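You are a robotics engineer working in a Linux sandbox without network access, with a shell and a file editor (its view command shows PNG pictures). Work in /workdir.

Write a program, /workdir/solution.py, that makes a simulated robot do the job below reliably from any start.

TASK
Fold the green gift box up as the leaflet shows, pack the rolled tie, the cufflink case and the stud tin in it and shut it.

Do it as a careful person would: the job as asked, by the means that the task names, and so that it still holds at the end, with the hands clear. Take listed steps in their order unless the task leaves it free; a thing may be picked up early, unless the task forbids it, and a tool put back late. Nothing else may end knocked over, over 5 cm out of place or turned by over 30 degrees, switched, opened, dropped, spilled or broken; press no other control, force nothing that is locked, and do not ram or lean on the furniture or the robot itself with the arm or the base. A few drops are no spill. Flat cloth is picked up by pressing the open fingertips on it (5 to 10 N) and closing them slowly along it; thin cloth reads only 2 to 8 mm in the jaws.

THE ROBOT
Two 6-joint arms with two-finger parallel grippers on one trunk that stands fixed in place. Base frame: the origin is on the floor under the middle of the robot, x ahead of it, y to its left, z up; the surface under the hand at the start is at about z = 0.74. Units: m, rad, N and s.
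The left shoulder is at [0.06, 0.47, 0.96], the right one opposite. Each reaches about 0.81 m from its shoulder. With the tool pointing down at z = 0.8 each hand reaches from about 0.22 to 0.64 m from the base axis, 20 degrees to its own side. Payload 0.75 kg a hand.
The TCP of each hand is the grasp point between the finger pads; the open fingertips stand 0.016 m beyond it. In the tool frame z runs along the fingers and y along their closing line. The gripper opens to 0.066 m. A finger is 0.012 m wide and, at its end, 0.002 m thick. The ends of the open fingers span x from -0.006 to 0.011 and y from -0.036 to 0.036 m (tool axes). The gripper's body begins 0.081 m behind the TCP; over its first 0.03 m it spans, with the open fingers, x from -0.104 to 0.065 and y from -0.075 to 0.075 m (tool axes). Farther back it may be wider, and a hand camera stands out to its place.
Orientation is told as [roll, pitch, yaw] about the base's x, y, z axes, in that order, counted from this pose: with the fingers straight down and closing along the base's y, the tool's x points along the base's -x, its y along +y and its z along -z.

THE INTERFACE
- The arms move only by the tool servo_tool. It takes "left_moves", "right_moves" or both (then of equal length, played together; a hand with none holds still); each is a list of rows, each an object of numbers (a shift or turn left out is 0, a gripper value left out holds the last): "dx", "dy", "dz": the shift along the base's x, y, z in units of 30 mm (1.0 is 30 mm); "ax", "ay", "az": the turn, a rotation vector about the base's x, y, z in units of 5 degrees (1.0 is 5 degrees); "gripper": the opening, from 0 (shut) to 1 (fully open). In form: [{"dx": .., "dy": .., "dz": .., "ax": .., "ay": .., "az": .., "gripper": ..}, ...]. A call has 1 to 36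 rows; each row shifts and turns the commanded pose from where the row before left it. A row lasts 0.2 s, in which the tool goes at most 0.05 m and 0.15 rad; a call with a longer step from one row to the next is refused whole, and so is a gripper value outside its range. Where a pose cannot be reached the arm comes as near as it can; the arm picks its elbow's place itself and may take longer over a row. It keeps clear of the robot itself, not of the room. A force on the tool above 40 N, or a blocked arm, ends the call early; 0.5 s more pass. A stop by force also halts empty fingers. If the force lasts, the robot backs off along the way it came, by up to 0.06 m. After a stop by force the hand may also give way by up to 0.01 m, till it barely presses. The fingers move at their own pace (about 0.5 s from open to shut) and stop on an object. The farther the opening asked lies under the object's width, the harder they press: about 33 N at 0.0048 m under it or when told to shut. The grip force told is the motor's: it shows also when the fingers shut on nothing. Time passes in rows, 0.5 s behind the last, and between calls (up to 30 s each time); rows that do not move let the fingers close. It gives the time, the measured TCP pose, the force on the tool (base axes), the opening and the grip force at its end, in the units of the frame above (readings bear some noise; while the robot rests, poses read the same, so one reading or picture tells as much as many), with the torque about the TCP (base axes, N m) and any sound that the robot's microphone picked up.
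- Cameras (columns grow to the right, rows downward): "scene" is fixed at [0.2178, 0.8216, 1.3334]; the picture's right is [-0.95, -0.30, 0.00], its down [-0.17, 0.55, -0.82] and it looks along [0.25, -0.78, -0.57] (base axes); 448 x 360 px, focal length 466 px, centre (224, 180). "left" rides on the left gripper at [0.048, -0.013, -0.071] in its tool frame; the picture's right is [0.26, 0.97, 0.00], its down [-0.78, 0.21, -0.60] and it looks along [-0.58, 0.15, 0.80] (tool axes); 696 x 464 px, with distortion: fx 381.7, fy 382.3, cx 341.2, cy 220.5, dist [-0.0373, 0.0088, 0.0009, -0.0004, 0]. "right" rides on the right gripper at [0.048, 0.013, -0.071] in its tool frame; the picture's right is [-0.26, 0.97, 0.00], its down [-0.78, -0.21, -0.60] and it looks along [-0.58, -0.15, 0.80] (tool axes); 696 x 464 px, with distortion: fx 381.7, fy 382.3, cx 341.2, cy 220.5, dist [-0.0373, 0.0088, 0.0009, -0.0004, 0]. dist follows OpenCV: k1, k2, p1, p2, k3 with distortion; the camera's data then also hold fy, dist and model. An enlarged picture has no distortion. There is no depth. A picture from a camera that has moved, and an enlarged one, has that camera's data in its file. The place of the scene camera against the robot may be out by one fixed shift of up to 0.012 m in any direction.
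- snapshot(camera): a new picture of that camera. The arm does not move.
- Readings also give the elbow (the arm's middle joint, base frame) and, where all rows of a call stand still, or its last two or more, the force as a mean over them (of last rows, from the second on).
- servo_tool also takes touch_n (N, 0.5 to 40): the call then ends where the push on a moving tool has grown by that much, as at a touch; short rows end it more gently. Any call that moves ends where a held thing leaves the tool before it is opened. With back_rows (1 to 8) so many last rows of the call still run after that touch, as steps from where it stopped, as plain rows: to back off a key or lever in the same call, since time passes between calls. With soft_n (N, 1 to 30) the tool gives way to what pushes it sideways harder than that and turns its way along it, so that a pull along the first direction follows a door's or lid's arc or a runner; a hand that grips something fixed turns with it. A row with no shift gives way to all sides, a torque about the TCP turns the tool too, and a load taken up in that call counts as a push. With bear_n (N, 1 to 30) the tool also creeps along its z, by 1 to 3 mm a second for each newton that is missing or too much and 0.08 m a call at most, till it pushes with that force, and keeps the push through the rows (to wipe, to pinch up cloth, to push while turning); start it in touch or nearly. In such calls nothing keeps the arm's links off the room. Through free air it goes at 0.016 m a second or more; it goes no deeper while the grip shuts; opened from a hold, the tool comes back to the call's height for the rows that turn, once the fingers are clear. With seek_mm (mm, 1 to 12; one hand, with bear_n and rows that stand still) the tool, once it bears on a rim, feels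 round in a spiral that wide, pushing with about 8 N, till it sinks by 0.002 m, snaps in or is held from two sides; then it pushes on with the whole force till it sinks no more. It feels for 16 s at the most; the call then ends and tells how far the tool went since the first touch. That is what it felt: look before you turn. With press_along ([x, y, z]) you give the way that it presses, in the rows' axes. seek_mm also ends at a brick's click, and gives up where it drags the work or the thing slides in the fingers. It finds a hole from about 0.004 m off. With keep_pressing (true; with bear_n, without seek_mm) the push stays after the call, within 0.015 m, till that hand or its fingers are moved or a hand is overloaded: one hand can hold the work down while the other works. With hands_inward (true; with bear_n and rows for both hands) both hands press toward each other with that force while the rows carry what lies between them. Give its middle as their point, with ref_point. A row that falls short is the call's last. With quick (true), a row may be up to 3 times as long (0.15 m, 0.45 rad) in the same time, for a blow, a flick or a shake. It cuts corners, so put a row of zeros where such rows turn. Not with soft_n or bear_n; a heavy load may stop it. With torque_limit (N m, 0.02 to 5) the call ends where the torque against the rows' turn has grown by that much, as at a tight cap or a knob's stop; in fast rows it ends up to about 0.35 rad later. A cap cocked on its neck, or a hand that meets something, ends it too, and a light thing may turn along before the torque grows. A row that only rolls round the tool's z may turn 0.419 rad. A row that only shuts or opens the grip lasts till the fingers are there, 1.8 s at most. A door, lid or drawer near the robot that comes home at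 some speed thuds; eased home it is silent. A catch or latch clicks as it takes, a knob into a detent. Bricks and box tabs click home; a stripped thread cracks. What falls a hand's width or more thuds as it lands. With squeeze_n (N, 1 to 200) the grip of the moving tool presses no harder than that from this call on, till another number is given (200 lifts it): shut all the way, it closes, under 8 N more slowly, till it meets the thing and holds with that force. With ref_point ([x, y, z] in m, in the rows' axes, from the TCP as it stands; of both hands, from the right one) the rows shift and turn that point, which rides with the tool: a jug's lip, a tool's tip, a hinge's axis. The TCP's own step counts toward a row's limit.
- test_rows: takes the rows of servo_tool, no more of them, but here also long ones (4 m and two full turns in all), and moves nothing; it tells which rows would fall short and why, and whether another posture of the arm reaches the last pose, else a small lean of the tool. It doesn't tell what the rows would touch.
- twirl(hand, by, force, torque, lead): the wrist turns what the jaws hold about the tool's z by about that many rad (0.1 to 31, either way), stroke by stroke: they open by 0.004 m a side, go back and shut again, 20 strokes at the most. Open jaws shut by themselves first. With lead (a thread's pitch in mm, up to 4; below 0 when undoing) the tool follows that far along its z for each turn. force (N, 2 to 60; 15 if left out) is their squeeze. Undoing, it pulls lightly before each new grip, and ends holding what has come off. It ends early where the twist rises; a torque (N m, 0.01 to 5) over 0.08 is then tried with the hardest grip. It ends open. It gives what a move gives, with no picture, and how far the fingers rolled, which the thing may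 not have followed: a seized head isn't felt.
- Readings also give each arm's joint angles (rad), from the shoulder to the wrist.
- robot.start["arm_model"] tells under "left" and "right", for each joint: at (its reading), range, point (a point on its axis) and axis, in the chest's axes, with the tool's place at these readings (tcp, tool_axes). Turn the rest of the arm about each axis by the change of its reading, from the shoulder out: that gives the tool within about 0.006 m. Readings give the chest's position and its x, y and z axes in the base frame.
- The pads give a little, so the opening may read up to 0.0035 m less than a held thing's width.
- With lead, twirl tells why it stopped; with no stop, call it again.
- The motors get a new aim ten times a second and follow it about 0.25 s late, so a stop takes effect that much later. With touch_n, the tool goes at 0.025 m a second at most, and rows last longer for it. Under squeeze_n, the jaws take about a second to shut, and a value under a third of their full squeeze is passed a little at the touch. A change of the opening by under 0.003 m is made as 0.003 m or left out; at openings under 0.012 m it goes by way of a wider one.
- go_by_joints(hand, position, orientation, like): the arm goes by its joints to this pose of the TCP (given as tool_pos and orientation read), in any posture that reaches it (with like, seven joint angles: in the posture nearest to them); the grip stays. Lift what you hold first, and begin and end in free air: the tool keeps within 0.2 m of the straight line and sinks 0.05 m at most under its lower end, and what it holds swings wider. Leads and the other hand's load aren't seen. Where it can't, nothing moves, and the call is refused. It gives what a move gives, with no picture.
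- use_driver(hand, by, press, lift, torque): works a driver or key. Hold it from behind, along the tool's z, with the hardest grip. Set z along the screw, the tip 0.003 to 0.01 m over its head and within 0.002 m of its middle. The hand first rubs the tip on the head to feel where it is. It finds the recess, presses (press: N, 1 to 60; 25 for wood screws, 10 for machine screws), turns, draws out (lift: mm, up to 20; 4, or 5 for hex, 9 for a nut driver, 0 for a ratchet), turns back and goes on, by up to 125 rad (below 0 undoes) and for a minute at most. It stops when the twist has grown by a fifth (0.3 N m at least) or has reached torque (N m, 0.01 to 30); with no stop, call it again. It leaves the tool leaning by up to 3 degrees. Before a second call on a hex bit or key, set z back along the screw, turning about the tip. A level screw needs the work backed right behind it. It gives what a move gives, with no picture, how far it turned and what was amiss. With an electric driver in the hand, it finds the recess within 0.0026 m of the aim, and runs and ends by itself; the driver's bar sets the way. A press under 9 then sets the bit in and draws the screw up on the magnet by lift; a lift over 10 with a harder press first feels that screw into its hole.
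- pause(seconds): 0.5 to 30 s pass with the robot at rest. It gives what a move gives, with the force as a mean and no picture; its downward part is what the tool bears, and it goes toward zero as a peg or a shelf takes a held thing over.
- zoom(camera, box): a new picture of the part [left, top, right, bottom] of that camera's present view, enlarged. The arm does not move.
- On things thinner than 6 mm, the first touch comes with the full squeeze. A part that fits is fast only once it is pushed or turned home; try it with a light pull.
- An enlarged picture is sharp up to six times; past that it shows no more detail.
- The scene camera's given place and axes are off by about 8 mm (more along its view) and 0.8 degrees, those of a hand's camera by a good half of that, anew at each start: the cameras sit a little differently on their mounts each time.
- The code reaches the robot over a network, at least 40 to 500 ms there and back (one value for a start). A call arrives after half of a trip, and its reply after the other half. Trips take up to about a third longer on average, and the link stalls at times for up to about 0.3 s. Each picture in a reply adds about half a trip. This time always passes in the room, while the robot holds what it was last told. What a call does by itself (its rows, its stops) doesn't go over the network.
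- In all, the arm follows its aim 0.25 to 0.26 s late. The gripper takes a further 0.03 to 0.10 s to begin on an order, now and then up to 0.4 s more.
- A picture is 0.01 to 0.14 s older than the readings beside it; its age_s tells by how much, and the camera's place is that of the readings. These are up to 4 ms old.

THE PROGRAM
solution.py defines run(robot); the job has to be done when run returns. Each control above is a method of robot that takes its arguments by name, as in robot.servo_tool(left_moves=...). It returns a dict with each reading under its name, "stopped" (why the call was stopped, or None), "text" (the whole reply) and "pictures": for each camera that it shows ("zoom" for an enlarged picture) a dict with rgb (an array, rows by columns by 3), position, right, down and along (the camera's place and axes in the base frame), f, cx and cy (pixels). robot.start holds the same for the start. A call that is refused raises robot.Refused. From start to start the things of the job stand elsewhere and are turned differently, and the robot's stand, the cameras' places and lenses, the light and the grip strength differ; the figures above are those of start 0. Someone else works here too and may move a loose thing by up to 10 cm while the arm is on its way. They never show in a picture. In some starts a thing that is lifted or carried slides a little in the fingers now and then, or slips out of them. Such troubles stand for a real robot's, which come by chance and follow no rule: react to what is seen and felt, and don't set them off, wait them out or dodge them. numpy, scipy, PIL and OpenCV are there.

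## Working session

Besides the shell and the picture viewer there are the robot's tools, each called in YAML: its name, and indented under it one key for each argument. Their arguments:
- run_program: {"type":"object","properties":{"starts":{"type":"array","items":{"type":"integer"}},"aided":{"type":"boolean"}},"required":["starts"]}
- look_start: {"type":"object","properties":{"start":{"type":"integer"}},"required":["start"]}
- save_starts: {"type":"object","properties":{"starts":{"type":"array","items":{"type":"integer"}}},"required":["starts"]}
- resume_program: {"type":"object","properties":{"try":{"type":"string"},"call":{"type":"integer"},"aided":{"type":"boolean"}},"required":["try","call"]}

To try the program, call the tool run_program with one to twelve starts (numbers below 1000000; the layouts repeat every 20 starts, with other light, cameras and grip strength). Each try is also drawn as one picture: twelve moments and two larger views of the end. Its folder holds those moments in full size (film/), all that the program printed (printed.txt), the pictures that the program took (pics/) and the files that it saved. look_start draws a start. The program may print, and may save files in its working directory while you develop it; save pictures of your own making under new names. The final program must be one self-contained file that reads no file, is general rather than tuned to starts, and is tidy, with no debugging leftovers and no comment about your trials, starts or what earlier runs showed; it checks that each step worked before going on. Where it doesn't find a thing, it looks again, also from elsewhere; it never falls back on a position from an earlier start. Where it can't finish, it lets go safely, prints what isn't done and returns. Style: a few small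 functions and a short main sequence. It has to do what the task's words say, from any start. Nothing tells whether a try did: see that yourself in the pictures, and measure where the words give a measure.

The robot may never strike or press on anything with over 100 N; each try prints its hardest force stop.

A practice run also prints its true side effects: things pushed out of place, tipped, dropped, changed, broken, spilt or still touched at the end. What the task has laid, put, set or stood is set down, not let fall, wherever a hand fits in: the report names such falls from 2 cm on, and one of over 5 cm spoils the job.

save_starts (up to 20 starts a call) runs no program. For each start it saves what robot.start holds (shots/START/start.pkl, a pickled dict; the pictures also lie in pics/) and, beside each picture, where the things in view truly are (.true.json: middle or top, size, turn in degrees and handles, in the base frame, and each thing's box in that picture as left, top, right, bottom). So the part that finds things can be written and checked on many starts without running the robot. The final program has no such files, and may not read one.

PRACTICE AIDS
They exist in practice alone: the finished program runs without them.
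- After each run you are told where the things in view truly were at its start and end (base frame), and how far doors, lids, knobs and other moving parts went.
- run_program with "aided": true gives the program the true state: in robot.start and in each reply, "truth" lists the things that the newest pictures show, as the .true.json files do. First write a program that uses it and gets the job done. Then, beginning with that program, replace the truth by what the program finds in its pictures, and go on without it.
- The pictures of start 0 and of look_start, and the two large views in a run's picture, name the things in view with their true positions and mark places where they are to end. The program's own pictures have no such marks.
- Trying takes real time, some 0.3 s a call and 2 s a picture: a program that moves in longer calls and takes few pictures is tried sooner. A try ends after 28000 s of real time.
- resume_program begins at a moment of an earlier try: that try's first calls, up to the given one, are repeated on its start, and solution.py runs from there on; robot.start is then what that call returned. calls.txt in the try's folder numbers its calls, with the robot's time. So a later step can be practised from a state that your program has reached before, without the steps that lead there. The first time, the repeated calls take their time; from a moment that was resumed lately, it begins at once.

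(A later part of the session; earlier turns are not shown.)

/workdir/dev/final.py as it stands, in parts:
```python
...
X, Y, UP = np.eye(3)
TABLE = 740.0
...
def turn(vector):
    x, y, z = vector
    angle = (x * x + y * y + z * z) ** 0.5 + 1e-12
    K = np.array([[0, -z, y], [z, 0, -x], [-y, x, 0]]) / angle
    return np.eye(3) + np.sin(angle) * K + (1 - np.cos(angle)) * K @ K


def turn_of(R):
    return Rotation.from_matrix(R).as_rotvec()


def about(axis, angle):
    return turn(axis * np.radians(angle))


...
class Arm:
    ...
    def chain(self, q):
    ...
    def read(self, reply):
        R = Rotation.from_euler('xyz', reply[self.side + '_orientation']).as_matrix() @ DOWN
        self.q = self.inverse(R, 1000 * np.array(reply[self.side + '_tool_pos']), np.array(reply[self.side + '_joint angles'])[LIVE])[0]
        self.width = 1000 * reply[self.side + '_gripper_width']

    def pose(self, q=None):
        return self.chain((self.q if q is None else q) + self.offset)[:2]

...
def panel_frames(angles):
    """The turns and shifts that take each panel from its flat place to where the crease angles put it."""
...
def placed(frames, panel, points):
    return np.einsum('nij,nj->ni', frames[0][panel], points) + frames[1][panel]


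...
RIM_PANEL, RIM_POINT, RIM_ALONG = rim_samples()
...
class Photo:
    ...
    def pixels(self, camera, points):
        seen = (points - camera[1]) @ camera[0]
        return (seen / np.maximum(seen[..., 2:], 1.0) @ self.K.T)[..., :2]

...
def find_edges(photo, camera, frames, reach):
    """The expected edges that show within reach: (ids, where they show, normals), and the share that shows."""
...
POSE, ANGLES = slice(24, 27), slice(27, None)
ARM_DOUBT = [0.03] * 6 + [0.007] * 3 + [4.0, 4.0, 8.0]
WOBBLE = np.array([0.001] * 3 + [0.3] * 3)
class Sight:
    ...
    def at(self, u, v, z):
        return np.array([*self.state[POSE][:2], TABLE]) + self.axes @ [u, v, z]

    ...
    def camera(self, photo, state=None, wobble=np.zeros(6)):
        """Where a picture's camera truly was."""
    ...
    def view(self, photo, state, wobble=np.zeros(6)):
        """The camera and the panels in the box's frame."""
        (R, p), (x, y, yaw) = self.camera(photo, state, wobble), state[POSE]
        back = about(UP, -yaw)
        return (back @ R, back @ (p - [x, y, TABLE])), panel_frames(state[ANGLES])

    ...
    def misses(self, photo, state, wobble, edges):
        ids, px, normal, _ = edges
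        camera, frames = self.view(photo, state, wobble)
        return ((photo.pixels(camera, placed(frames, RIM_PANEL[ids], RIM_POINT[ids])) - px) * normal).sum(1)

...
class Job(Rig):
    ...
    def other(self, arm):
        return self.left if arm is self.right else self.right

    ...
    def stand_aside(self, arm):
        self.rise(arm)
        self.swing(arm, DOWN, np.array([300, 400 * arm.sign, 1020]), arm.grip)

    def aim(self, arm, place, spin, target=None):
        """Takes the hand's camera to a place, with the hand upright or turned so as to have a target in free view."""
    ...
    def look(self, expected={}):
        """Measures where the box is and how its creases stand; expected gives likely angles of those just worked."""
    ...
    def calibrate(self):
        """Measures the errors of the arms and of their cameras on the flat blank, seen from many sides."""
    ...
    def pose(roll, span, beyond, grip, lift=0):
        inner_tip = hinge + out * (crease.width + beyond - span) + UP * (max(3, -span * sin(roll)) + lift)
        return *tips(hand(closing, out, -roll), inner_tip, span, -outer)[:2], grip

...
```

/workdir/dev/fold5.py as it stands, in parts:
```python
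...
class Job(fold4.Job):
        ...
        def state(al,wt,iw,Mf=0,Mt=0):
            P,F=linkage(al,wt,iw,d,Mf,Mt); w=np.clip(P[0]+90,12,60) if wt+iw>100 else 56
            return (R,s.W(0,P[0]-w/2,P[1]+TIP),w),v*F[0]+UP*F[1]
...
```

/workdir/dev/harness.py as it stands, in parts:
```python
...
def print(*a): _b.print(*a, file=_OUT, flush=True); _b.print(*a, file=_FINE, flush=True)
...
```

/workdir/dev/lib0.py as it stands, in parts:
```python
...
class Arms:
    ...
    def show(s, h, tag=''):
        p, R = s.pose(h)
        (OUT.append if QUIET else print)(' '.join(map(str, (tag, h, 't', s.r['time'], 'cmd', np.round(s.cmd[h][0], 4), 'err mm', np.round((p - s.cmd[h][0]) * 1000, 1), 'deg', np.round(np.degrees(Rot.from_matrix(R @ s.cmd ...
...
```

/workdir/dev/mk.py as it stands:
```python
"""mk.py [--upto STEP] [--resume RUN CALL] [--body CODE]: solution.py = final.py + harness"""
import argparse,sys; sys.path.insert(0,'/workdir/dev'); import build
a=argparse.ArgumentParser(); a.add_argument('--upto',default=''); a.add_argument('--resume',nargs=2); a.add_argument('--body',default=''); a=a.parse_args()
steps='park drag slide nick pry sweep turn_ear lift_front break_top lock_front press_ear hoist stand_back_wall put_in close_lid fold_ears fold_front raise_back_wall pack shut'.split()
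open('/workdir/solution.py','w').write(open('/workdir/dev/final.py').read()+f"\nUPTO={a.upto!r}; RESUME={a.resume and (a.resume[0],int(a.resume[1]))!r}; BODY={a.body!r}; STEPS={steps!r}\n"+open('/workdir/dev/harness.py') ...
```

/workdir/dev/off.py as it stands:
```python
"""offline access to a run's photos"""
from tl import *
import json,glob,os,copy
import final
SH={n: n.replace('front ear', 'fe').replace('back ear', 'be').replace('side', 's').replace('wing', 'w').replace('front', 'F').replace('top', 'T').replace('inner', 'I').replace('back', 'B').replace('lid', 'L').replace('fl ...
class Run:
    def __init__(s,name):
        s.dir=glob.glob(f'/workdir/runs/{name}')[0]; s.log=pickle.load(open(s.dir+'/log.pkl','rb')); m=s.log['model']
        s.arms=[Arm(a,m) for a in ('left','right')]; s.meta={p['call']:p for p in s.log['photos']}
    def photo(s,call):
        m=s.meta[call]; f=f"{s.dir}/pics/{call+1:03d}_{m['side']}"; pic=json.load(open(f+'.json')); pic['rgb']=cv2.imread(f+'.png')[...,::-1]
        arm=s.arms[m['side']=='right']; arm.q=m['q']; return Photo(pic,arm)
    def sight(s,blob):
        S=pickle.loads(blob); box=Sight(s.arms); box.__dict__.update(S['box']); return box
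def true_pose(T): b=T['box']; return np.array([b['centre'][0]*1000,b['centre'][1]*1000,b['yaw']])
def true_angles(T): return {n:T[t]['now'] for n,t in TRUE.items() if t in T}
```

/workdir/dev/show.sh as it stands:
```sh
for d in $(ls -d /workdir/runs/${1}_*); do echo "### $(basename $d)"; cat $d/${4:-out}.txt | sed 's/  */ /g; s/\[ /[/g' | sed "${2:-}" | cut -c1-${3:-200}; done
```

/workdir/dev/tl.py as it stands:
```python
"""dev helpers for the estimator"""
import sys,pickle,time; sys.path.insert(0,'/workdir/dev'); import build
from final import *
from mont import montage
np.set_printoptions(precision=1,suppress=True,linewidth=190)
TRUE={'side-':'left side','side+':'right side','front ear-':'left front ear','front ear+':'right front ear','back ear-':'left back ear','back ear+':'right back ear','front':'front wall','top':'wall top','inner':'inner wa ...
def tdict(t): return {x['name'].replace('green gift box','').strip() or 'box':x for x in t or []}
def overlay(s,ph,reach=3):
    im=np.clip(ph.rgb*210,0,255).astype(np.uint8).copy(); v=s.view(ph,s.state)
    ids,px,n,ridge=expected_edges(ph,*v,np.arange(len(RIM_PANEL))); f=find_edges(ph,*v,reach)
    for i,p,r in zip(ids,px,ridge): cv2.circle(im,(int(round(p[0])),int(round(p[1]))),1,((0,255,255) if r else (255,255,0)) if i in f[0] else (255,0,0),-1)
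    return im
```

```bash
cd /workdir/dev && python3 - <<'E'
s=open('off.py').read()
s=s.replace("s.meta={p['call']:p for p in s.log['photos']}","s.meta={p['call']:p for p in s.log['photos']}\n        files=[f[:-5] for f in sorted(glob.glob(s.dir+'/pics/*.json'),key=lambda f:int(os.path.basename(f).split('_')[0])) if not os.path.basename(f).startswith('000')]\n        s.files=dict(zip(sorted(s.meta),files[-len(s.meta):]))")
s=s.replace('''f=f"{s.dir}/pics/{call+1:03d}_{m['side']}";''','''f=s.files[call]; assert f.endswith(m['side']);''')
open('off.py','w').write(s)
E
time python3 t6.py 068_start6 068_start12 068_start3 068_start18 2>&1 | cut -c1-200
```

```text
068_start6 shares [0.92, 0.95, 0.89, 0.94, 0.89, 0.9, 0.9, 0.88, 0.92, 0.95, 0.89, 0.9]
  rms [1.36, 0.44, 1.45, 0.76, 0.82, 0.82, 0.69, 0.46, 0.93, 0.44, 0.42, 0.47]
   left plain rms 0.80 [-0.2  0.  -0.4  1.1  1.1  4.6] [ 0.3 -3.3  0.6] [0. 0. 0.] [0. 0.]
   left xy rms 0.64 [ 0.9  0.2 -0.4  1.3  1.3  5.7] [-1.2 -2.7 -1.4] [7.7 8.  0. ] [0. 0.]
   left xyz rms 0.54 [ 0.7 -0.2 -0.5  1.3  1.5  5.4] [-1.7 -2.1 -1.7] [ 6.6  6.9 -4.7] [0. 0.]
   left xyz tilt rms 0.34 [-0.1 -0.6 -0.4  1.1  1.4  4.7] [-0.9 -3.3  0.5] [3.5 2.  0.6] [-0.2  0.8]
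   right plain rms 0.67 [-0.7  0.4 -0.6  3.1 -0.5 -1.7] [ 1.1  2.3 -6.8] [0. 0. 0.] [0. 0.]
   right xy rms 0.47 [-0.5 -0.1 -0.4  3.  -0.7 -1.3] [-0.1  1.4  0.7] [-2.3 -5.7  0. ] [0. 0.]
   right xyz rms 0.43 [-0.6 -0.1 -0.8  3.  -0.4 -1.4] [ 0.6  3.8 -2.9] [-2.6 -4.2 -6.2] [0. 0.]
   right xyz tilt rms 0.37 [-1.  -0.5 -0.8  2.9 -0.4 -2. ] [-0.4  2.9 -1.3] [-5.1 -2.6 -3.1] [-0.1  0.7]
068_start12 shares [0.89, 0.95, 0.85, 0.91, 0.89, 0.94, 0.9, 0.93, 0.9, 0.89, 0.89, 0.95]
  rms [0.77, 0.48, 0.97, 0.38, 0.32, 0.5, 0.29, 0.42, 0.39, 0.35, 0.4, 0.43]
   left plain rms 0.72 [-0.6 -0.4  0.5  1.7 -1.1  0.5] [-8.3  0.3 -1.8] [0. 0. 0.] [0. 0.]
   left xy rms 0.48 [-0.1 -0.3  0.2  1.5 -1.2  1.1] [-5.7  0.3  0.1] [-2.7  3.8  0. ] [0. 0.]
   left xyz rms 0.44 [-0.3 -0.1  0.3  1.5 -1.4  1. ] [-5.2  0.3  0.5] [-3.3  1.8  2.6] [0. 0.]
   left xyz tilt rms 0.36 [-0.5  0.3  0.4  1.6 -1.5  0.8] [-4.7  0.7 -0.3] [-4.5  0.6  1.3] [-0.  -0.5]
   right plain rms 0.54 [-0.2 -0.3  0.6  1.3 -1.7 -0.6] [-2.  -1.  -3.8] [0. 0. 0.] [0. 0.]
   right xy rms 0.38 [-0.5 -0.2  0.3  1.2 -1.7 -1.1] [-3.  -0.2 -2.5] [-6.1  0.8  0. ] [0. 0.]
   right xyz rms 0.34 [-0.5 -0.3  0.2  1.2 -1.6 -0.8] [-2.2  1.4 -3.8] [-5.2  0.7 -4.5] [0. 0.]
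   right xyz tilt rms 0.34 [-0.5  0.   0.2  1.2 -1.6 -0.8] [-2.2  1.5 -4.3] [-5.4  0.9 -4.4] [ 0.2 -0.2]
068_start3 shares [0.92, 0.92, 0.8, 0.82, 0.86, 0.92, 0.9, 0.92, 0.87, 0.84, 0.88, 0.92]
  rms [0.33, 0.36, 0.74, 0.32, 0.47, 0.23, 0.7, 0.45, 1.69, 0.86, 0.42, 0.6]
   left plain rms 0.42 [-0.9 -0.3  0.4  2.5 -0.4 -2.4] [-5.5  6.4  0.8] [0. 0. 0.] [0. 0.]
   left xy rms 0.37 [-1.2 -0.3  0.2  2.4 -0.3 -2.7] [-4.8  5.9  1.4] [-1.7 -1.2  0. ] [0. 0.]
   left xyz rms 0.34 [-1.5 -0.1  0.3  2.4 -0.5 -3.1] [-3.9  5.6  1.8] [-2.7 -3.3  2.4] [0. 0.]
   left xyz tilt rms 0.33 [-1.4 -0.1  0.2  2.4 -0.4 -3. ] [-4.3  5.7  1.9] [-2.  -2.1  1.9] [-0.1  0.1]
   right plain rms 1.18 [-0.1  1.1 -1.1 -1.6  2.7 -0.2] [ 1.1 -1.3 -1.9] [0. 0. 0.] [0. 0.]
   right xy rms 0.50 [ 1.6 -0.  -0.3 -1.3  2.3  1.3] [ 4.2 -4.   6.4] [ 20.9 -12.7   0. ] [0. 0.]
   right xyz rms 0.47 [ 1.7  0.1 -0.  -1.3  2.2  1.2] [ 3.3 -5.5  7.4] [ 21.7 -12.6   4.3] [0. 0.]
   right xyz tilt rms 0.42 [ 1.8  1.   0.1 -1.4  1.9  0.6] [ 4.1 -5.6  6.4] [ 20.7 -12.8   4.7] [ 0.5 -0.7]
068_start18 shares [0.93, 0.94, 0.93, 0.94, 0.89, 0.9, 0.91, 0.88, 0.89, 0.91, 0.91, 0.92]
  rms [0.43, 0.25, 0.46, 0.4, 0.41, 0.34, 0.43, 0.35, 0.49, 0.36, 0.45, 0.35]
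   left plain rms 0.41 [-0.1  0.2 -0.2  0.4 -0.2  1.8] [ 3.6 -0.3 -3.1] [0. 0. 0.] [0. 0.]
   left xy rms 0.36 [-0.3  0.  -0.1  0.3 -0.3  1.7] [ 4.5 -0.2 -1.9] [-2.4 -0.8  0. ] [0. 0.]
   left xyz rms 0.36 [-0.2 -0.  -0.2  0.3 -0.2  1.7] [ 4.3 -0.1 -2.2] [-2.1 -0.4 -1.1] [0. 0.]
   left xyz tilt rms 0.33 [-0.5  0.1 -0.1  0.3 -0.3  1.5] [ 4.9  0.1 -1.9] [-3.3 -1.8  0.4] [-0.2  0.1]
   right plain rms 0.40 [ 1.2  0.4 -0.2 -3.  -0.4 -1.4] [-0.3  1.5  9.8] [0. 0. 0.] [0. 0.]
   right xy rms 0.39 [ 1.1  0.4 -0.2 -3.  -0.4 -1.6] [-0.6  1.5 10.4] [-1.2  0.1  0. ] [0. 0.]
   right xyz rms 0.39 [ 1.1  0.4 -0.2 -3.  -0.4 -1.6] [-0.6  1.6 10.3] [-1.1  0.  -0.5] [0. 0.]
   right xyz tilt rms 0.36 [ 1.1 -0.1 -0.3 -3.  -0.2 -1.9] [-0.8  1.  10.9] [-0.7  0.2 -0.1] [-0.3  0.3]
real	0m16.072s
user	0m26.698s
sys	0m0.227s
```

```bash
cd /workdir/dev && cat > t6.py <<'E'
from off import *
from scipy.optimize import least_squares
def torques(arm,q):
    R,p,pts,ax=arm.chain(q); out=np.zeros(6)
    for first,m,c in ((1,.8,(pts[1]+2*pts[2])/3),(2,.32,(2*pts[2]+pts[4])/3),(3,.41,(pts[2]+3*pts[4])/4),(4,.12,pts[4]),(5,.72,p+R@[-8,0,-95])):
        for j in range(first+1): out[j]+=ax[j]@np.cross(c-pts[j],[0,0,-9.81*m])/1000
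    return out
MODELS=dict(plain={},tilt=dict(tilt=.01),base=dict(tilt=.01,xyz=5),sag=dict(sag=1),play=dict(play=.01),sagplay=dict(sag=1,play=.01),f=dict(f=.01),fsag=dict(f=.01,sag=1),all=dict(f=.01,sag=1,play=.01,tilt=.01))
for name in sys.argv[1:]:
    r=Run(name); calls=sorted(r.meta)[:12]; photos=[r.photo(c) for c in calls]; box=r.sight(r.log['looks'][0]['before']); tp=true_pose(r.meta[calls[0]]['T'])
    box.state[ANGLES]=0; frames=panel_frames(box.state[ANGLES]); print(name,tp)
    edges=[]
    for p in photos:   # per-photo alignment for a clean association
        w=np.zeros(6)
        for reach in (6,3,2):
            e=find_edges(p,*box.view(p,box.state,w),reach); w=least_squares(lambda w:box.misses(p,box.state,w,e),w,loss='soft_l1',f_scale=.4,x_scale=WOBBLE).x
        edges.append(e); p.best=np.std(box.misses(p,box.state,w,e)); p.tau=torques(p.arm,p.q); p.pts=placed(frames,RIM_PANEL[e[0]],RIM_POINT[e[0]])
    print('  floor',np.round([p.best for p in photos],2).tolist())
    for label,m in MODELS.items():
        sc=np.r_[ARM_DOUBT,[m.get('xyz',0)]*3,[m.get('tilt',0)]*2,m.get('sag',0)*np.array([0,.003,.003,.01,.01,0]),[0]+[0,0,m.get('play',0),m.get('play',0),m.get('play',0)],m.get('f',0)]; n=len(sc); live=np.r_[sc>0,sc>0,[True]*3]
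        def res(y):
            x=np.zeros(2*n+3); x[live]=y; pose=tp+x[-3:]*[100,100,30]; out=[]; back=about(UP,-pose[2])
            for p,(ids,px,nn,_) in zip(photos,edges):
                k=r.arms.index(p.arm); e=x[k*n:k*n+n]*sc; st=box.state.copy(); st[12*k:12*k+12]=e[:12]; st[12*k:12*k+6]+=e[17:23]*p.tau+e[23:29]*np.tanh(p.tau/.05)
                R,c=box.camera(p,st); Q=turn([e[15],e[16],0]); R,c=Q@R,p.arm.points[1]+Q@(c-p.arm.points[1])+e[12:15]
                pix=p.pixels((back@R,back@(c-[pose[0],pose[1],TABLE])),p.pts); pix=p.K[:2,2]+(pix-p.K[:2,2])*(1+e[29])
                out.append(((pix-px)*nn).sum(1))
            return np.r_[np.concatenate(out),y]
        x0=np.zeros(2*n+3); x0[:12]=box.state[:12]/ARM_DOUBT; x0[n:n+12]=box.state[12:24]/ARM_DOUBT
        f=least_squares(res,x0[live],loss='soft_l1',f_scale=.5,max_nfev=15); x=np.zeros(2*n+3); x[live]=f.x
        ex=lambda e:' '.join(f'{k} {np.round(v,2).tolist()}' for k,v in (('xyz',e[12:15]),('tilt',np.degrees(e[15:17])),('sag',np.degrees(e[18:22])),('play',np.degrees(e[26:29])),('f',100*e[29:])) if v.any())
        print('  %-8s'%label,'rms %.3f'%np.std(f.fun[:-live.sum()]),'pose err',x[-3:]*[100,100,30],'L',ex(x[:n]*sc),'R',ex(x[n:2*n]*sc),flush=True)
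E
(OMP_NUM_THREADS=1 python3 t6.py 068_start6 068_start12 > /tmp/a.txt 2>&1 &  OMP_NUM_THREADS=1 python3 t6.py 068_start3 068_start18 > /tmp/b.txt 2>&1; wait); cat /tmp/a.txt /tmp/b.txt | cut -c1-260
```

```text
068_start6 [473. 122.  -1.]
  floor [0.36, 0.25, 0.31, 0.3, 0.28, 0.25, 0.4, 0.23, 0.28, 0.25, 0.33, 0.3]
  plain    rms 0.651 pose err [-0.1  4.   0.5] L  R 
  tilt     rms 0.375 pose err [2.  4.7 0.5] L tilt [-0.45, 0.8] R tilt [-0.01, 0.81]
  base     rms 0.356 pose err [-0.5  3.9  0.5] L xyz [0.07, 2.32, 0.51] tilt [-0.16, 0.84] R xyz [-0.06, -2.34, -3.46] tilt [-0.11, 0.65]
  sag      rms 0.517 pose err [-1.7  3.7  0.8] L sag [0.03, -0.18, 1.1, 0.2] R sag [-0.02, -0.09, 0.97, -0.11]
  play     rms 0.551 pose err [-1.5  3.1  0.7] L play [0.15, -0.03, -0.17] R play [0.12, -1.37, -0.17]
  sagplay  rms 0.510 pose err [-0.7  3.2  0.6] L sag [0.02, -0.17, 1.33, 0.69] play [-0.11, -0.11, -0.25] R sag [-0.01, -0.04, 0.51, -0.13] play [0.07, -0.2, -0.09]
  f        rms 0.601 pose err [0.2 3.7 0.7] L f [0.4] R f [-1.42]
  fsag     rms 0.490 pose err [-1.3  3.6  0.9] L sag [0.03, -0.18, 1.04, 0.2] f [0.16] R sag [-0.03, 0.03, 0.54, -0.36] f [-1.22]
  all      rms 0.344 pose err [1.6 4.7 0.6] L tilt [-0.72, 0.48] sag [0.01, -0.15, 0.57, -0.43] play [0.01, 0.13, 0.05] f [-0.12] R tilt [0.47, 0.37] sag [0.02, 0.13, 0.89, 0.05] play [-0.02, 0.1, 0.08] f [-0.32]
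068_start12 [432. 249. -34.]
  floor [0.37, 0.32, 0.45, 0.35, 0.21, 0.25, 0.26, 0.29, 0.31, 0.25, 0.39, 0.25]
  plain    rms 0.433 pose err [ 4.2 -0.4  0.2] L  R 
  tilt     rms 0.367 pose err [ 5.  -0.2  0.1] L tilt [-0.1, -0.55] R tilt [0.25, -0.22]
  base     rms 0.341 pose err [ 4.7 -0.4  0. ] L xyz [0.02, -0.18, 1.32] tilt [-0.02, -0.46] R xyz [-0.04, 0.18, -4.51] tilt [0.23, -0.18]
  sag      rms 0.354 pose err [ 4.7 -0.1 -0.1] L sag [-0.0, -0.04, -0.65, -0.43] R sag [0.05, 0.18, 0.49, -0.05]
  play     rms 0.377 pose err [ 5.  -0.1  0.2] L play [-0.11, -0.06, 0.12] R play [0.75, 0.85, -0.08]
  sagplay  rms 0.343 pose err [ 5.7 -0.4 -0.1] L sag [-0.01, -0.05, -0.98, -0.02] play [0.06, -0.05, 0.16] R sag [0.04, 0.12, 0.18, -0.02] play [0.48, 0.5, -0.08]
  f        rms 0.424 pose err [ 4.  -0.5  0.2] L f [-0.22] R f [-0.53]
  fsag     rms 0.350 pose err [ 4.8 -0.3 -0.1] L sag [-0.01, -0.05, -0.65, -0.4] f [-0.15] R sag [0.03, 0.13, 0.53, -0.01] f [-0.46]
  all      rms 0.324 pose err [5.5 0.1 0. ] L tilt [-0.14, -0.56] sag [-0.02, -0.08, -0.33, -0.07] play [0.06, -0.0, 0.08] f [0.07] R tilt [0.7, -0.44] sag [0.02, 0.06, 0.92, 0.25] play [0.31, 0.12, 0.08] f [-0.45]
068_start3 [305. 193.   1.]
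  floor [0.23, 0.31, 0.47, 0.29, 0.27, 0.24, 0.26, 0.22, 0.33, 0.32, 0.31, 0.26]
  plain    rms 0.640 pose err [-0.2  3.6 -1.4] L  R 
  tilt     rms 0.591 pose err [ 0.9  3.9 -1.5] L tilt [-0.02, -0.46] R tilt [0.14, -0.48]
  base     rms 0.419 pose err [-3.   2.5 -1.4] L xyz [0.01, 3.78, 2.71] tilt [-0.07, -0.03] R xyz [0.0, -3.79, 1.86] tilt [0.09, -0.26]
  sag      rms 0.424 pose err [-1.5  2.1 -1.1] L sag [0.07, -0.01, -0.05, -0.15] R sag [0.01, -0.14, 0.21, -0.76]
  play     rms 0.431 pose err [-0.5  0.3 -1. ] L play [-0.04, -0.27, -0.02] R play [0.08, -0.16, 0.27]
  sagplay  rms 0.376 pose err [-1.9  0.6 -1. ] L sag [0.05, -0.03, 0.08, -0.21] play [-0.03, 0.2, 0.0] R sag [0.03, -0.15, 0.42, -0.05] play [-0.0, -0.12, 0.31]
  f        rms 0.629 pose err [-0.1  3.9 -1.4] L f [-0.21] R f [0.64]
  fsag     rms 0.420 pose err [-1.3  2.3 -1.1] L sag [0.07, -0.01, -0.05, -0.14] f [-0.07] R sag [0.0, -0.13, 0.21, -0.74] f [0.47]
  all      rms 0.353 pose err [-2.   0.3 -0.9] L tilt [-0.09, 0.07] sag [0.06, -0.01, 0.07, -0.19] play [-0.02, 0.1, 0.03] f [-0.0] R tilt [-0.32, -0.25] sag [0.0, -0.12, 0.14, -0.24] play [-0.01, -0.12, 0.09] f [-0.17]
068_start18 [387.   6. -13.]
  floor [0.37, 0.24, 0.39, 0.33, 0.32, 0.23, 0.34, 0.3, 0.35, 0.33, 0.36, 0.31]
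  plain    rms 0.374 pose err [ 1.4 -0.1 -0.1] L  R 
  tilt     rms 0.346 pose err [ 1.1 -0.1 -0.2] L tilt [-0.15, 0.13] R tilt [-0.3, 0.29]
  base     rms 0.343 pose err [ 2.  -0.4 -0.2] L xyz [0.45, -0.97, 0.33] tilt [-0.18, 0.13] R xyz [-0.46, 0.97, 0.06] tilt [-0.29, 0.3]
  sag      rms 0.358 pose err [ 2.4 -0.6 -0.2] L sag [-0.04, -0.13, -0.18, 0.2] R sag [0.0, -0.06, 0.41, 0.34]
  play     rms 0.369 pose err [ 1.4  0.1 -0.1] L play [-0.01, -0.02, -0.17] R play [0.16, 0.01, 0.03]
  sagplay  rms 0.346 pose err [ 2.3 -0.9 -0.3] L sag [-0.05, -0.2, 0.28, 0.1] play [-0.1, 0.04, -0.02] R sag [-0.0, -0.12, 0.36, 0.94] play [0.03, -0.1, 0.01]
  f        rms 0.374 pose err [ 1.4 -0.1 -0.1] L f [-0.13] R f [-0.0]
  fsag     rms 0.358 pose err [ 2.4 -0.5 -0.2] L sag [-0.04, -0.13, -0.18, 0.19] f [-0.08] R sag [0.0, -0.06, 0.41, 0.35] f [0.06]
  all      rms 0.336 pose err [ 1.1 -0.4 -0.2] L tilt [-0.01, 0.31] sag [-0.01, -0.08, -0.02, 0.39] play [-0.03, -0.05, 0.08] f [0.17] R tilt [-0.43, 0.41] sag [0.01, -0.07, -0.25, 0.19] play [0.1, -0.01, 0.01] f [-0.17]
```

```bash
cd /workdir
cat > /tmp/body.py <<'E'
job.calibrate(); box=job.box; rng=np.random.default_rng(1)
for arm in job.arms:
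    job.stand_aside(job.other(arm))
    for i in range(26):
        t=box.at(rng.uniform(-60,60),rng.uniform(-100,230),0); t[0]=min(t[0],450)
        spin=np.interp(i,[0,25],[-150,60])*arm.sign; z=rng.uniform(945,1120)
        way=about(UP,spin+rng.uniform(-50,50))@X; p=t-way*rng.uniform(0,.55)*(z-740); p[2]=z; p[0]=np.clip(p[0],250,420)
        try: job.aim(arm,p,spin,t); job.photo(arm)
        except Trouble as e: print(e)
job.look()
E
python3 dev/mk.py --body "$(cat /tmp/body.py)"
```

```text
(no output)
```

run_program:
  starts: [3,6,12]
  aided: true

```text
start 3: the program ran to its end; ended at 190 s after 117 calls; force stops 0; side effects: none; picture: runs/069_start3/film.png
truly, at the start (base frame, m): green gift box middle [0.305, 0.193, 0.741], turned 1.0 degrees; rolled tie middle [0.569, -0.054, 0.757], turned -89.0 degrees; green gift box inside top [0.305, 0.195, 0.743], turned 1.0 degrees; cufflink case middle [0.326, -0.167, 0.753], turned 67.0 degrees; stud tin middle [0.325, -0.07, 0.751], turned 80.0 degrees; box leaflet middle [0.602, 0.266, 0.873], turned -87.0 degrees; green gift box right back ear middle [0.419, 0.3, 0.741], turned to 0.0 degrees (shut 90.0, open 0.0); green gift box right lid wing middle [0.408, 0.404, 0.741], turned to 0.0 degrees (shut 90.0, open 0.0); green gift box right side middle [0.421, 0.194, 0.741], turned to 0.0 degrees (shut 90.0, open 0.0); green gift box back wall middle [0.304, 0.299, 0.741], turned to -0.0 degrees (shut 90.0, open 0.0); green gift box lid middle [0.302, 0.399, 0.741], turned to 0.0 degrees (shut 90.0, open 0.0); green gift box right front ear middle [0.422, 0.087, 0.741], turned to -0.0 degrees (shut 90.0, open 0.0); green gift box lid flap middle [0.301, 0.495, 0.741],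 turned to 0.0 degrees (shut 90.0, open 0.0); green gift box front wall middle [0.306, 0.087, 0.741], turned to -0.0 degrees (shut 90.0, open 0.0); green gift box left back ear middle [0.188, 0.297, 0.741], turned to 0.0 degrees (shut 90.0, open 0.0); green gift box inner wall middle [0.307, 0.033, 0.741], turned to 0.0 degrees (shut 90.0, open 0.0)
truly, at the end (base frame, m): green gift box middle [0.305, 0.193, 0.741], turned 1.0 degrees; rolled tie middle [0.569, -0.054, 0.757], turned -89.0 degrees; green gift box inside top [0.305, 0.195, 0.743], turned 1.0 degrees; cufflink case middle [0.326, -0.167, 0.753], turned 67.0 degrees; stud tin middle [0.325, -0.07, 0.751], turned 80.0 degrees; green gift box lid middle [0.302, 0.399, 0.741], turned to 0.0 degrees (shut 90.0, open 0.0); green gift box back wall middle [0.304, 0.299, 0.741], turned to -0.0 degrees (shut 90.0, open 0.0); green gift box left lid wing middle [0.197, 0.401, 0.741], turned to 0.0 degrees (shut 90.0, open 0.0); green gift box left back ear middle [0.188, 0.297, 0.741], turned to 0.0 degrees (shut 90.0, open 0.0); green gift box inner wall middle [0.307, 0.033, 0.741], turned to 0.0 degrees (shut 90.0, open 0.0); green gift box wall top middle [0.307, 0.06, 0.741], turned to -0.0 degrees (shut 90.0, open 0.0); green gift box lid flap middle [0.301, 0.495, 0.741], turned to 0.0 degrees (shut 90.0, open 0.0); green gift box right lid wing middle [0.408, 0.404, 0.741], turned to 0.0 degrees (shut 90.0, open 0.0); green gift box front wall middle [0.306, 0.087, 0.741], turned to -0.0 degrees (shut 90.0, open 0.0); green gift box right back ear middle [0.419, 0.3, 0.741], turned to 0.0 degrees (shut 90.0, open 0.0); green gift box left front ear middle [0.191, 0.084, 0.741], turned to -0.0 degrees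 (shut 90.0, open 0.0)
truly, parts that move: green gift box right back ear turns from 90 (shut) to 0 (open) degrees: 0 at the start, 0 to 0 on the way, 0 at the end; green gift box right lid wing turns from 90 (shut) to 0 (open) degrees: 0 at the start, 0 to 0 on the way, 0 at the end; green gift box right side turns from 90 (shut) to 0 (open) degrees: 0 at the start, 0 to 0 on the way, 0 at the end; green gift box back wall turns from 90 (shut) to 0 (open) degrees: -0 at the start, -0 to -0 on the way, -0 at the end; green gift box lid turns from 90 (shut) to 0 (open) degrees: 0 at the start, 0 to 0 on the way, 0 at the end; green gift box right front ear turns from 90 (shut) to 0 (open) degrees: -0 at the start, -0 to -0 on the way, -0 at the end; green gift box lid flap turns from 90 (shut) to 0 (open) degrees: 0 at the start, 0 to 0 on the way, 0 at the end; green gift box front wall turns from 90 (shut) to 0 (open) degrees: -0 at the start, -0 to -0 on the way, -0 at the end

start 6: the program ran to its end; ended at 194 s after 125 calls; force stops 0; side effects: none; picture: runs/069_start6/film.png
truly, at the start (base frame, m): green gift box middle [0.473, 0.122, 0.741], turned -1.0 degrees; rolled tie middle [0.324, -0.146, 0.757], turned -1.0 degrees; green gift box inside top [0.473, 0.123, 0.743], turned -1.0 degrees; cufflink case middle [0.642, -0.108, 0.753], turned 80.0 degrees; stud tin middle [0.308, -0.042, 0.751], turned 98.0 degrees; green gift box left side middle [0.357, 0.123, 0.741], turned to 0.0 degrees (shut 90.0, open 0.0); green gift box left back ear middle [0.359, 0.228, 0.741], turned to 0.0 degrees (shut 90.0, open 0.0); green gift box left front ear middle [0.356, 0.016, 0.741], turned to -0.0 degrees (shut 90.0, open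 0.0); green gift box back wall middle [0.474, 0.227, 0.741], turned to -0.0 degrees (shut 90.0, open 0.0); green gift box inner wall middle [0.471, -0.038, 0.741], turned to 0.0 degrees (shut 90.0, open 0.0); green gift box front wall middle [0.471, 0.016, 0.741], turned to -0.0 degrees (shut 90.0, open 0.0); green gift box wall top middle [0.471, -0.012, 0.741], turned to -0.0 degrees (shut 90.0, open 0.0); green gift box left lid wing middle [0.37, 0.332, 0.741], turned to 0.0 degrees (shut 90.0, open 0.0); green gift box lid middle [0.476, 0.328, 0.741], turned to 0.0 degrees (shut 90.0, open 0.0); green gift box right side middle [0.588, 0.12, 0.741], turned to 0.0 degrees (shut 90.0, open 0.0); green gift box right back ear middle [0.59, 0.225, 0.741], turned to 0.0 degrees (shut 90.0, open 0.0)
truly, at the end (base frame, m): green gift box middle [0.473, 0.122, 0.741], turned -1.0 degrees; rolled tie middle [0.324, -0.146, 0.757], turned -1.0 degrees; green gift box inside top [0.473, 0.123, 0.743], turned -1.0 degrees; cufflink case middle [0.642, -0.108, 0.753], turned 80.0 degrees; stud tin middle [0.308, -0.042, 0.751], turned 98.0 degrees; green gift box left lid wing middle [0.37, 0.332, 0.741], turned to 0.0 degrees (shut 90.0, open 0.0); green gift box left front ear middle [0.356, 0.016, 0.741], turned to -0.0 degrees (shut 90.0, open 0.0); green gift box left back ear middle [0.359, 0.228, 0.741], turned to 0.0 degrees (shut 90.0, open 0.0); green gift box inner wall middle [0.471, -0.038, 0.741], turned to 0.0 degrees (shut 90.0, open 0.0); green gift box wall top middle [0.471, -0.012, 0.741], turned to -0.0 degrees (shut 90.0, open 0.0); green gift box lid middle [0.476, 0.328, 0.741], turned to 0.0 degrees (shut 90.0, open 0.0); green gift box front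 wall middle [0.471, 0.016, 0.741], turned to -0.0 degrees (shut 90.0, open 0.0); green gift box lid flap middle [0.477, 0.424, 0.741], turned to 0.0 degrees (shut 90.0, open 0.0); green gift box back wall middle [0.474, 0.227, 0.741], turned to -0.0 degrees (shut 90.0, open 0.0); green gift box left side middle [0.357, 0.123, 0.741], turned to 0.0 degrees (shut 90.0, open 0.0); green gift box right lid wing middle [0.581, 0.33, 0.741], turned to 0.0 degrees (shut 90.0, open 0.0)
truly, parts that move: green gift box left side turns from 90 (shut) to 0 (open) degrees: 0 at the start, 0 to 0 on the way, 0 at the end; green gift box left back ear turns from 90 (shut) to 0 (open) degrees: 0 at the start, 0 to 0 on the way, 0 at the end; green gift box left front ear turns from 90 (shut) to 0 (open) degrees: -0 at the start, -0 to -0 on the way, -0 at the end; green gift box back wall turns from 90 (shut) to 0 (open) degrees: -0 at the start, -0 to -0 on the way, -0 at the end; green gift box inner wall turns from 90 (shut) to 0 (open) degrees: 0 at the start, 0 to 0 on the way, 0 at the end; green gift box front wall turns from 90 (shut) to 0 (open) degrees: -0 at the start, -0 to -0 on the way, -0 at the end; green gift box wall top turns from 90 (shut) to 0 (open) degrees: -0 at the start, -0 to -0 on the way, -0 at the end; green gift box left lid wing turns from 90 (shut) to 0 (open) degrees: 0 at the start, 0 to 0 on the way, 0 at the end

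start 12: the program ran to its end; ended at 55 s after 22 calls; force stops 1, the hardest at 40 N; side effects: none; picture: runs/069_start12/film.png
truly, at the start (base frame, m): green gift box middle [0.432, 0.249, 0.741], turned -34.0 degrees; rolled tie middle [0.535, -0.144, 0.757], turned 32.0 degrees; green gift box inside top [0.433, 0.25, 0.743], turned -34.0 degrees; cufflink case middle [0.521, 0.031, 0.753], turned -154.0 degrees; stud tin middle [0.383, -0.005, 0.751], turned 47.0 degrees; green gift box back wall middle [0.491, 0.337, 0.741], turned to -0.0 degrees (shut 90.0, open 0.0); green gift box left back ear middle [0.395, 0.401, 0.741], turned to 0.0 degrees (shut 90.0, open 0.0); green gift box lid middle [0.548, 0.42, 0.741], turned to 0.0 degrees (shut 90.0, open 0.0); green gift box left side middle [0.336, 0.314, 0.741], turned to 0.0 degrees (shut 90.0, open 0.0); green gift box left lid wing middle [0.462, 0.482, 0.741], turned to 0.0 degrees (shut 90.0, open 0.0); green gift box inner wall middle [0.343, 0.116, 0.741], turned to 0.0 degrees (shut 90.0, open 0.0); green gift box right back ear middle [0.587, 0.272, 0.741], turned to 0.0 degrees (shut 90.0, open 0.0); green gift box right side middle [0.528, 0.184, 0.741], turned to 0.0 degrees (shut 90.0, open 0.0); green gift box right front ear middle [0.468, 0.095, 0.741], turned to -0.0 degrees (shut 90.0, open 0.0); green gift box wall top middle [0.358, 0.139, 0.741], turned to -0.0 degrees (shut 90.0, open 0.0); green gift box right lid wing middle [0.637, 0.363, 0.741], turned to 0.0 degrees (shut 90.0, open 0.0)
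truly, at the end (base frame, m): green gift box middle [0.432, 0.249, 0.741], turned -34.0 degrees; rolled tie middle [0.535, -0.144, 0.757], turned 32.0 degrees; green gift box inside top [0.433, 0.25, 0.743], turned -34.0 degrees; cufflink case middle [0.521, 0.031, 0.753], turned -154.0 degrees; stud tin middle [0.383, -0.005, 0.751], turned 47.0 degrees; green gift box left side middle [0.336, 0.314, 0.741], turned to 0.0 degrees (shut 90.0, open 0.0); green gift box left back ear middle [0.395, 0.401, 0.741], turned to 0.0 degrees (shut 90.0, open 0.0); green gift box right front ear middle [0.468, 0.095, 0.741], turned to -0.0 degrees (shut 90.0, open 0.0); green gift box inner wall middle [0.343, 0.116, 0.741], turned to 0.0 degrees (shut 90.0, open 0.0); green gift box wall top middle [0.358, 0.139, 0.741], turned to -0.0 degrees (shut 90.0, open 0.0); green gift box front wall middle [0.373, 0.161, 0.741], turned to -0.0 degrees (shut 90.0, open 0.0); green gift box left front ear middle [0.276, 0.225, 0.741], turned to -0.0 degrees (shut 90.0, open 0.0); green gift box left lid wing middle [0.462, 0.482, 0.741], turned to 0.0 degrees (shut 90.0, open 0.0); green gift box back wall middle [0.491, 0.337, 0.741], turned to -0.0 degrees (shut 90.0, open 0.0); green gift box right side middle [0.528, 0.184, 0.741], turned to 0.0 degrees (shut 90.0, open 0.0); green gift box lid middle [0.548, 0.42, 0.741], turned to 0.0 degrees (shut 90.0, open 0.0)
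truly, parts that move: green gift box back wall turns from 90 (shut) to 0 (open) degrees: -0 at the start, -0 to -0 on the way, -0 at the end; green gift box left back ear turns from 90 (shut) to 0 (open) degrees: 0 at the start, 0 to 0 on the way, 0 at the end; green gift box lid turns from 90 (shut) to 0 (open) degrees: 0 at the start, 0 to 0 on the way, 0 at the end; green gift box left side turns from 90 (shut) to 0 (open) degrees: 0 at the start, 0 to 0 on the way, 0 at the end; green gift box left lid wing turns from 90 (shut) to 0 (open) degrees: 0 at the start, 0 to 0 on the way, 0 at the end; green gift box inner wall turns from 90 (shut) to 0 (open) degrees: 0 at the start, 0 to 0 on the way, 0 at the end; green gift box right back ear turns from 90 (shut) to 0 (open) degrees: 0 at the start, 0 to 0 on the way, 0 at the end; green gift box right side turns from 90 (shut) to 0 (open) degrees: 0 at the start, 0 to 0 on the way, 0 at the end
```

```bash
cd /workdir && sh dev/show.sh 069 '13,$d'
```

```text
### 069_start12
 .. call 22 right stopped in row 8 (right hand): the force on the tool passed its limit at 40 N (the reading
Traceback (most recent call last):
 File "solution.py", line 1282, in run
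 if BODY: exec(BODY, {**globals(), 'job': Job(_Proxy(robot))})
 ~~~~^^^^^^^^^^^^^^^^^^^^^^^^^^^^^^^^^^^^^^^^^^^^^^^^
 File "<string>", line 1, in <module>
 File "solution.py", line 1245, in g
 before and before(*a, **k); r = f(*a, **k); after and after(r, *a, **k); return r
 ~^^^^^^^^^
 File "solution.py", line 641, in calibrate
 self.aim(arm, np.array([x, y * arm.sign + shift, z]), spin * arm.sign, box.at(0, 50 + 50 * arm.sign, 0))
 ~~~~~~~~^^^^^^^^^^^^^^^^^^^^^^^^^^^^^^^^^^^^^^^^^^^^^^^^^^^^^^^^^^^^^^^^^^^^^^^^^^^^^^^^^^^^^^^^^^^^^^^^
### 069_start3
 calibrated [27] err [5.7 9.6 -0.5] | [305. 193. 1.] | 
 offsets [-2.6 -0.2 0.1 2.2 -0.1 -4.5] [-0.1 2.3 -3.1 -1.6 3.1 0.2] eye [-2.3 6. 2. ] [3.8 -2. 2.2] sd [0.14, 0.14, 0.18, 0.06, 0.12, 0.43, 0.07, 0.17, 0.21, 0.07, 0.1, 0.4]
a pose is out of reach
a pose is out of reach
a pose is out of reach
a pose is out of reach
a pose is out of reach
a pose is out of reach
a pose is out of reach
a pose is out of reach
a pose is out of reach
a pose is out of reach
### 069_start6
 calibrated [27] err [-1.2 2.4 0.5] | [473. 122. -1.] | 
 offsets [-0.7 -0.2 -0.1 1.4 1.3 4.4] [-0.6 -0.7 0.4 3.2 -0.7 -2.2] eye [-0.1 -2.8 0.1] [-1.2 0.6 0. ] sd [0.09, 0.11, 0.11, 0.05, 0.08, 0.41, 0.07, 0.16, 0.17, 0.06, 0.09, 0.4]
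a pose is out of reach
a pose is out of reach
a pose is out of reach
a pose is out of reach
a pose is out of reach
a pose is out of reach
 look 0.94 [125] err [-1. 1.8 0.5] | [473. 122. -1.] | 
END t=194 calls 125 wall 168 from 01:49:15 cpu 21 [473. 122. -1.] [('rolled tie', [0.324, -0.146, 0.757]), ('cufflink case', [0.642, -0.108, 0.753]), ('stud tin', [0.308, -0.042, 0.751])]
```

```bash
cd /workdir && tail -5 runs/069_start12/fine.txt | cut -c1-200; grep -A3 '^   1[89] \|^   2[0-2] ' runs/069_start12/fine.txt | head -8 | cut -c1-200; sed -n 18,23p runs/069_start12/calls.txt; sed -n 18,23p runs/068_start12/calls.txt; grep '^   \(1[89]\|2[0-4]\) ' runs/068_start12/fine.txt | cut -c1-200; cd dev; python3 - <<'E'
from off import *
for name in ('069_start3','068_start3','069_start6'):
    r=Run(name); out=[]
    for c in sorted(r.meta)[:12]:
        p=r.photo(c); R,t=p.arm.chain(p.q)[:2]; j=json.load(open(r.files[c]+'.json'))
        out.append((R.T@(p.given[1]-t),R.T@p.given[0],j.get('age_s')))
    print(name)
    for k in (0,6):
        m=np.median([o[0] for o in out[k:k+6]],0)
        print([ (round(float(np.linalg.norm(o[0]-m)),1), round(float(np.degrees(np.linalg.norm(turn_of(o[1]@out[k][1].T)))),2), o[2]) for o in out[k:k+6]])
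E
```

```text
  File "solution.py", line 170, in play
    raise Trouble(reply['stopped'])
<run_path>.Trouble: stopped in row 8 (right hand): the force on the tool passed its limit at 40 N (the readings are from after the stop); the commanded pose is now the measured one

END t=55 calls 22 wall 42 from 01:49:12 cpu 5 [432. 249. -34.]  [('rolled tie', [0.535, -0.144, 0.757]), ('cufflink case', [0.521, 0.031, 0.753]), ('stud tin', [0.383, -0.005, 0.751])]
   18 r [   3.3 -197.6  227.6] [   4.  -146.3  269. ] w 66.0 F [  1.5 -17.1  -3. ] | [432. 249. -34.] 
   20 r [  95.6 -190.7  224. ] [  57.4 -244.4  224.3] w 66.0 F [ 0.1 -6.7 -0.7] | [432. 249. -34.] 
   22 r [ 130.1 -189.2  263.6] [ 104.8 -249.7  256.6] w 66.0 F [ 1.6 10.5  5.9] | [432. 249. -34.] 
  .. call 22 right stopped in row 8 (right hand): the force on the tool passed its limit at 40 N (the reading
Traceback (most recent call last):
  File "solution.py", line 1282, in run
18 45.0 s servo_tool
19 45.1 s snapshot
20 52.5 s servo_tool
21 52.7 s snapshot
22 54.9 s servo_tool
18 45.5 s servo_tool
19 45.6 s snapshot
20 53.0 s servo_tool
21 53.2 s snapshot
22 56.5 s servo_tool
23 56.6 s snapshot
   18 r [   3.3 -197.3  227.9] [   3.8 -145.7  269.1] w 66.0 F [  0.2 -17.8  -4. ] | [432. 249. -34.] 
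   20 r [  95.7 -190.3  217.5] [  57.4 -244.   218.1] w 66.0 F [-0.1  6.2  0.6] | [432. 249. -34.] 
   22 r [ 149.5 -206.2  320.3] [ 131.  -263.1  292.3] w 66.0 F [ 2.5 18.5  6.2] | [432. 249. -34.] 
   24 r [ 166.7 -287.4  226. ] [ 112.5 -324.8  222.5] w 66.0 F [ 3.6 12.8  0.7] | [432. 249. -34.] 
069_start3
[(1.4, 0.0, 0.045), (1.3, 0.12, 0.039), (0.4, 0.1, 0.048), (0.8, 0.11, 0.039), (0.4, 0.24, 0.031), (0.6, 0.06, 0.033)]
[(0.5, 0.0, 0.037), (0.8, 0.12, 0.04), (1.5, 0.19, 0.032), (0.6, 0.18, 0.024), (0.3, 0.18, 0.035), (0.5, 0.09, 0.051)]
068_start3
[(1.2, 0.0, 0.025), (1.7, 0.12, 0.052), (0.8, 0.05, 0.024), (1.1, 0.14, 0.036), (0.3, 0.09, 0.034), (0.2, 0.09, 0.036)]
[(0.7, 0.0, 0.028), (0.7, 0.09, 0.031), (0.8, 0.4, 0.032), (0.8, 0.19, 0.024), (0.1, 0.1, 0.048), (0.2, 0.11, 0.051)]
069_start6
[(0.6, 0.0, 0.029), (1.2, 0.07, 0.036), (0.6, 0.14, 0.029), (1.1, 0.12, 0.048), (0.3, 0.11, 0.052), (0.4, 0.14, 0.021)]
[(0.9, 0.0, 0.039), (0.5, 0.09, 0.024), (1.3, 0.25, 0.047), (0.2, 0.14, 0.048), (0.1, 0.23, 0.03), (0.2, 0.12, 0.02)]
```

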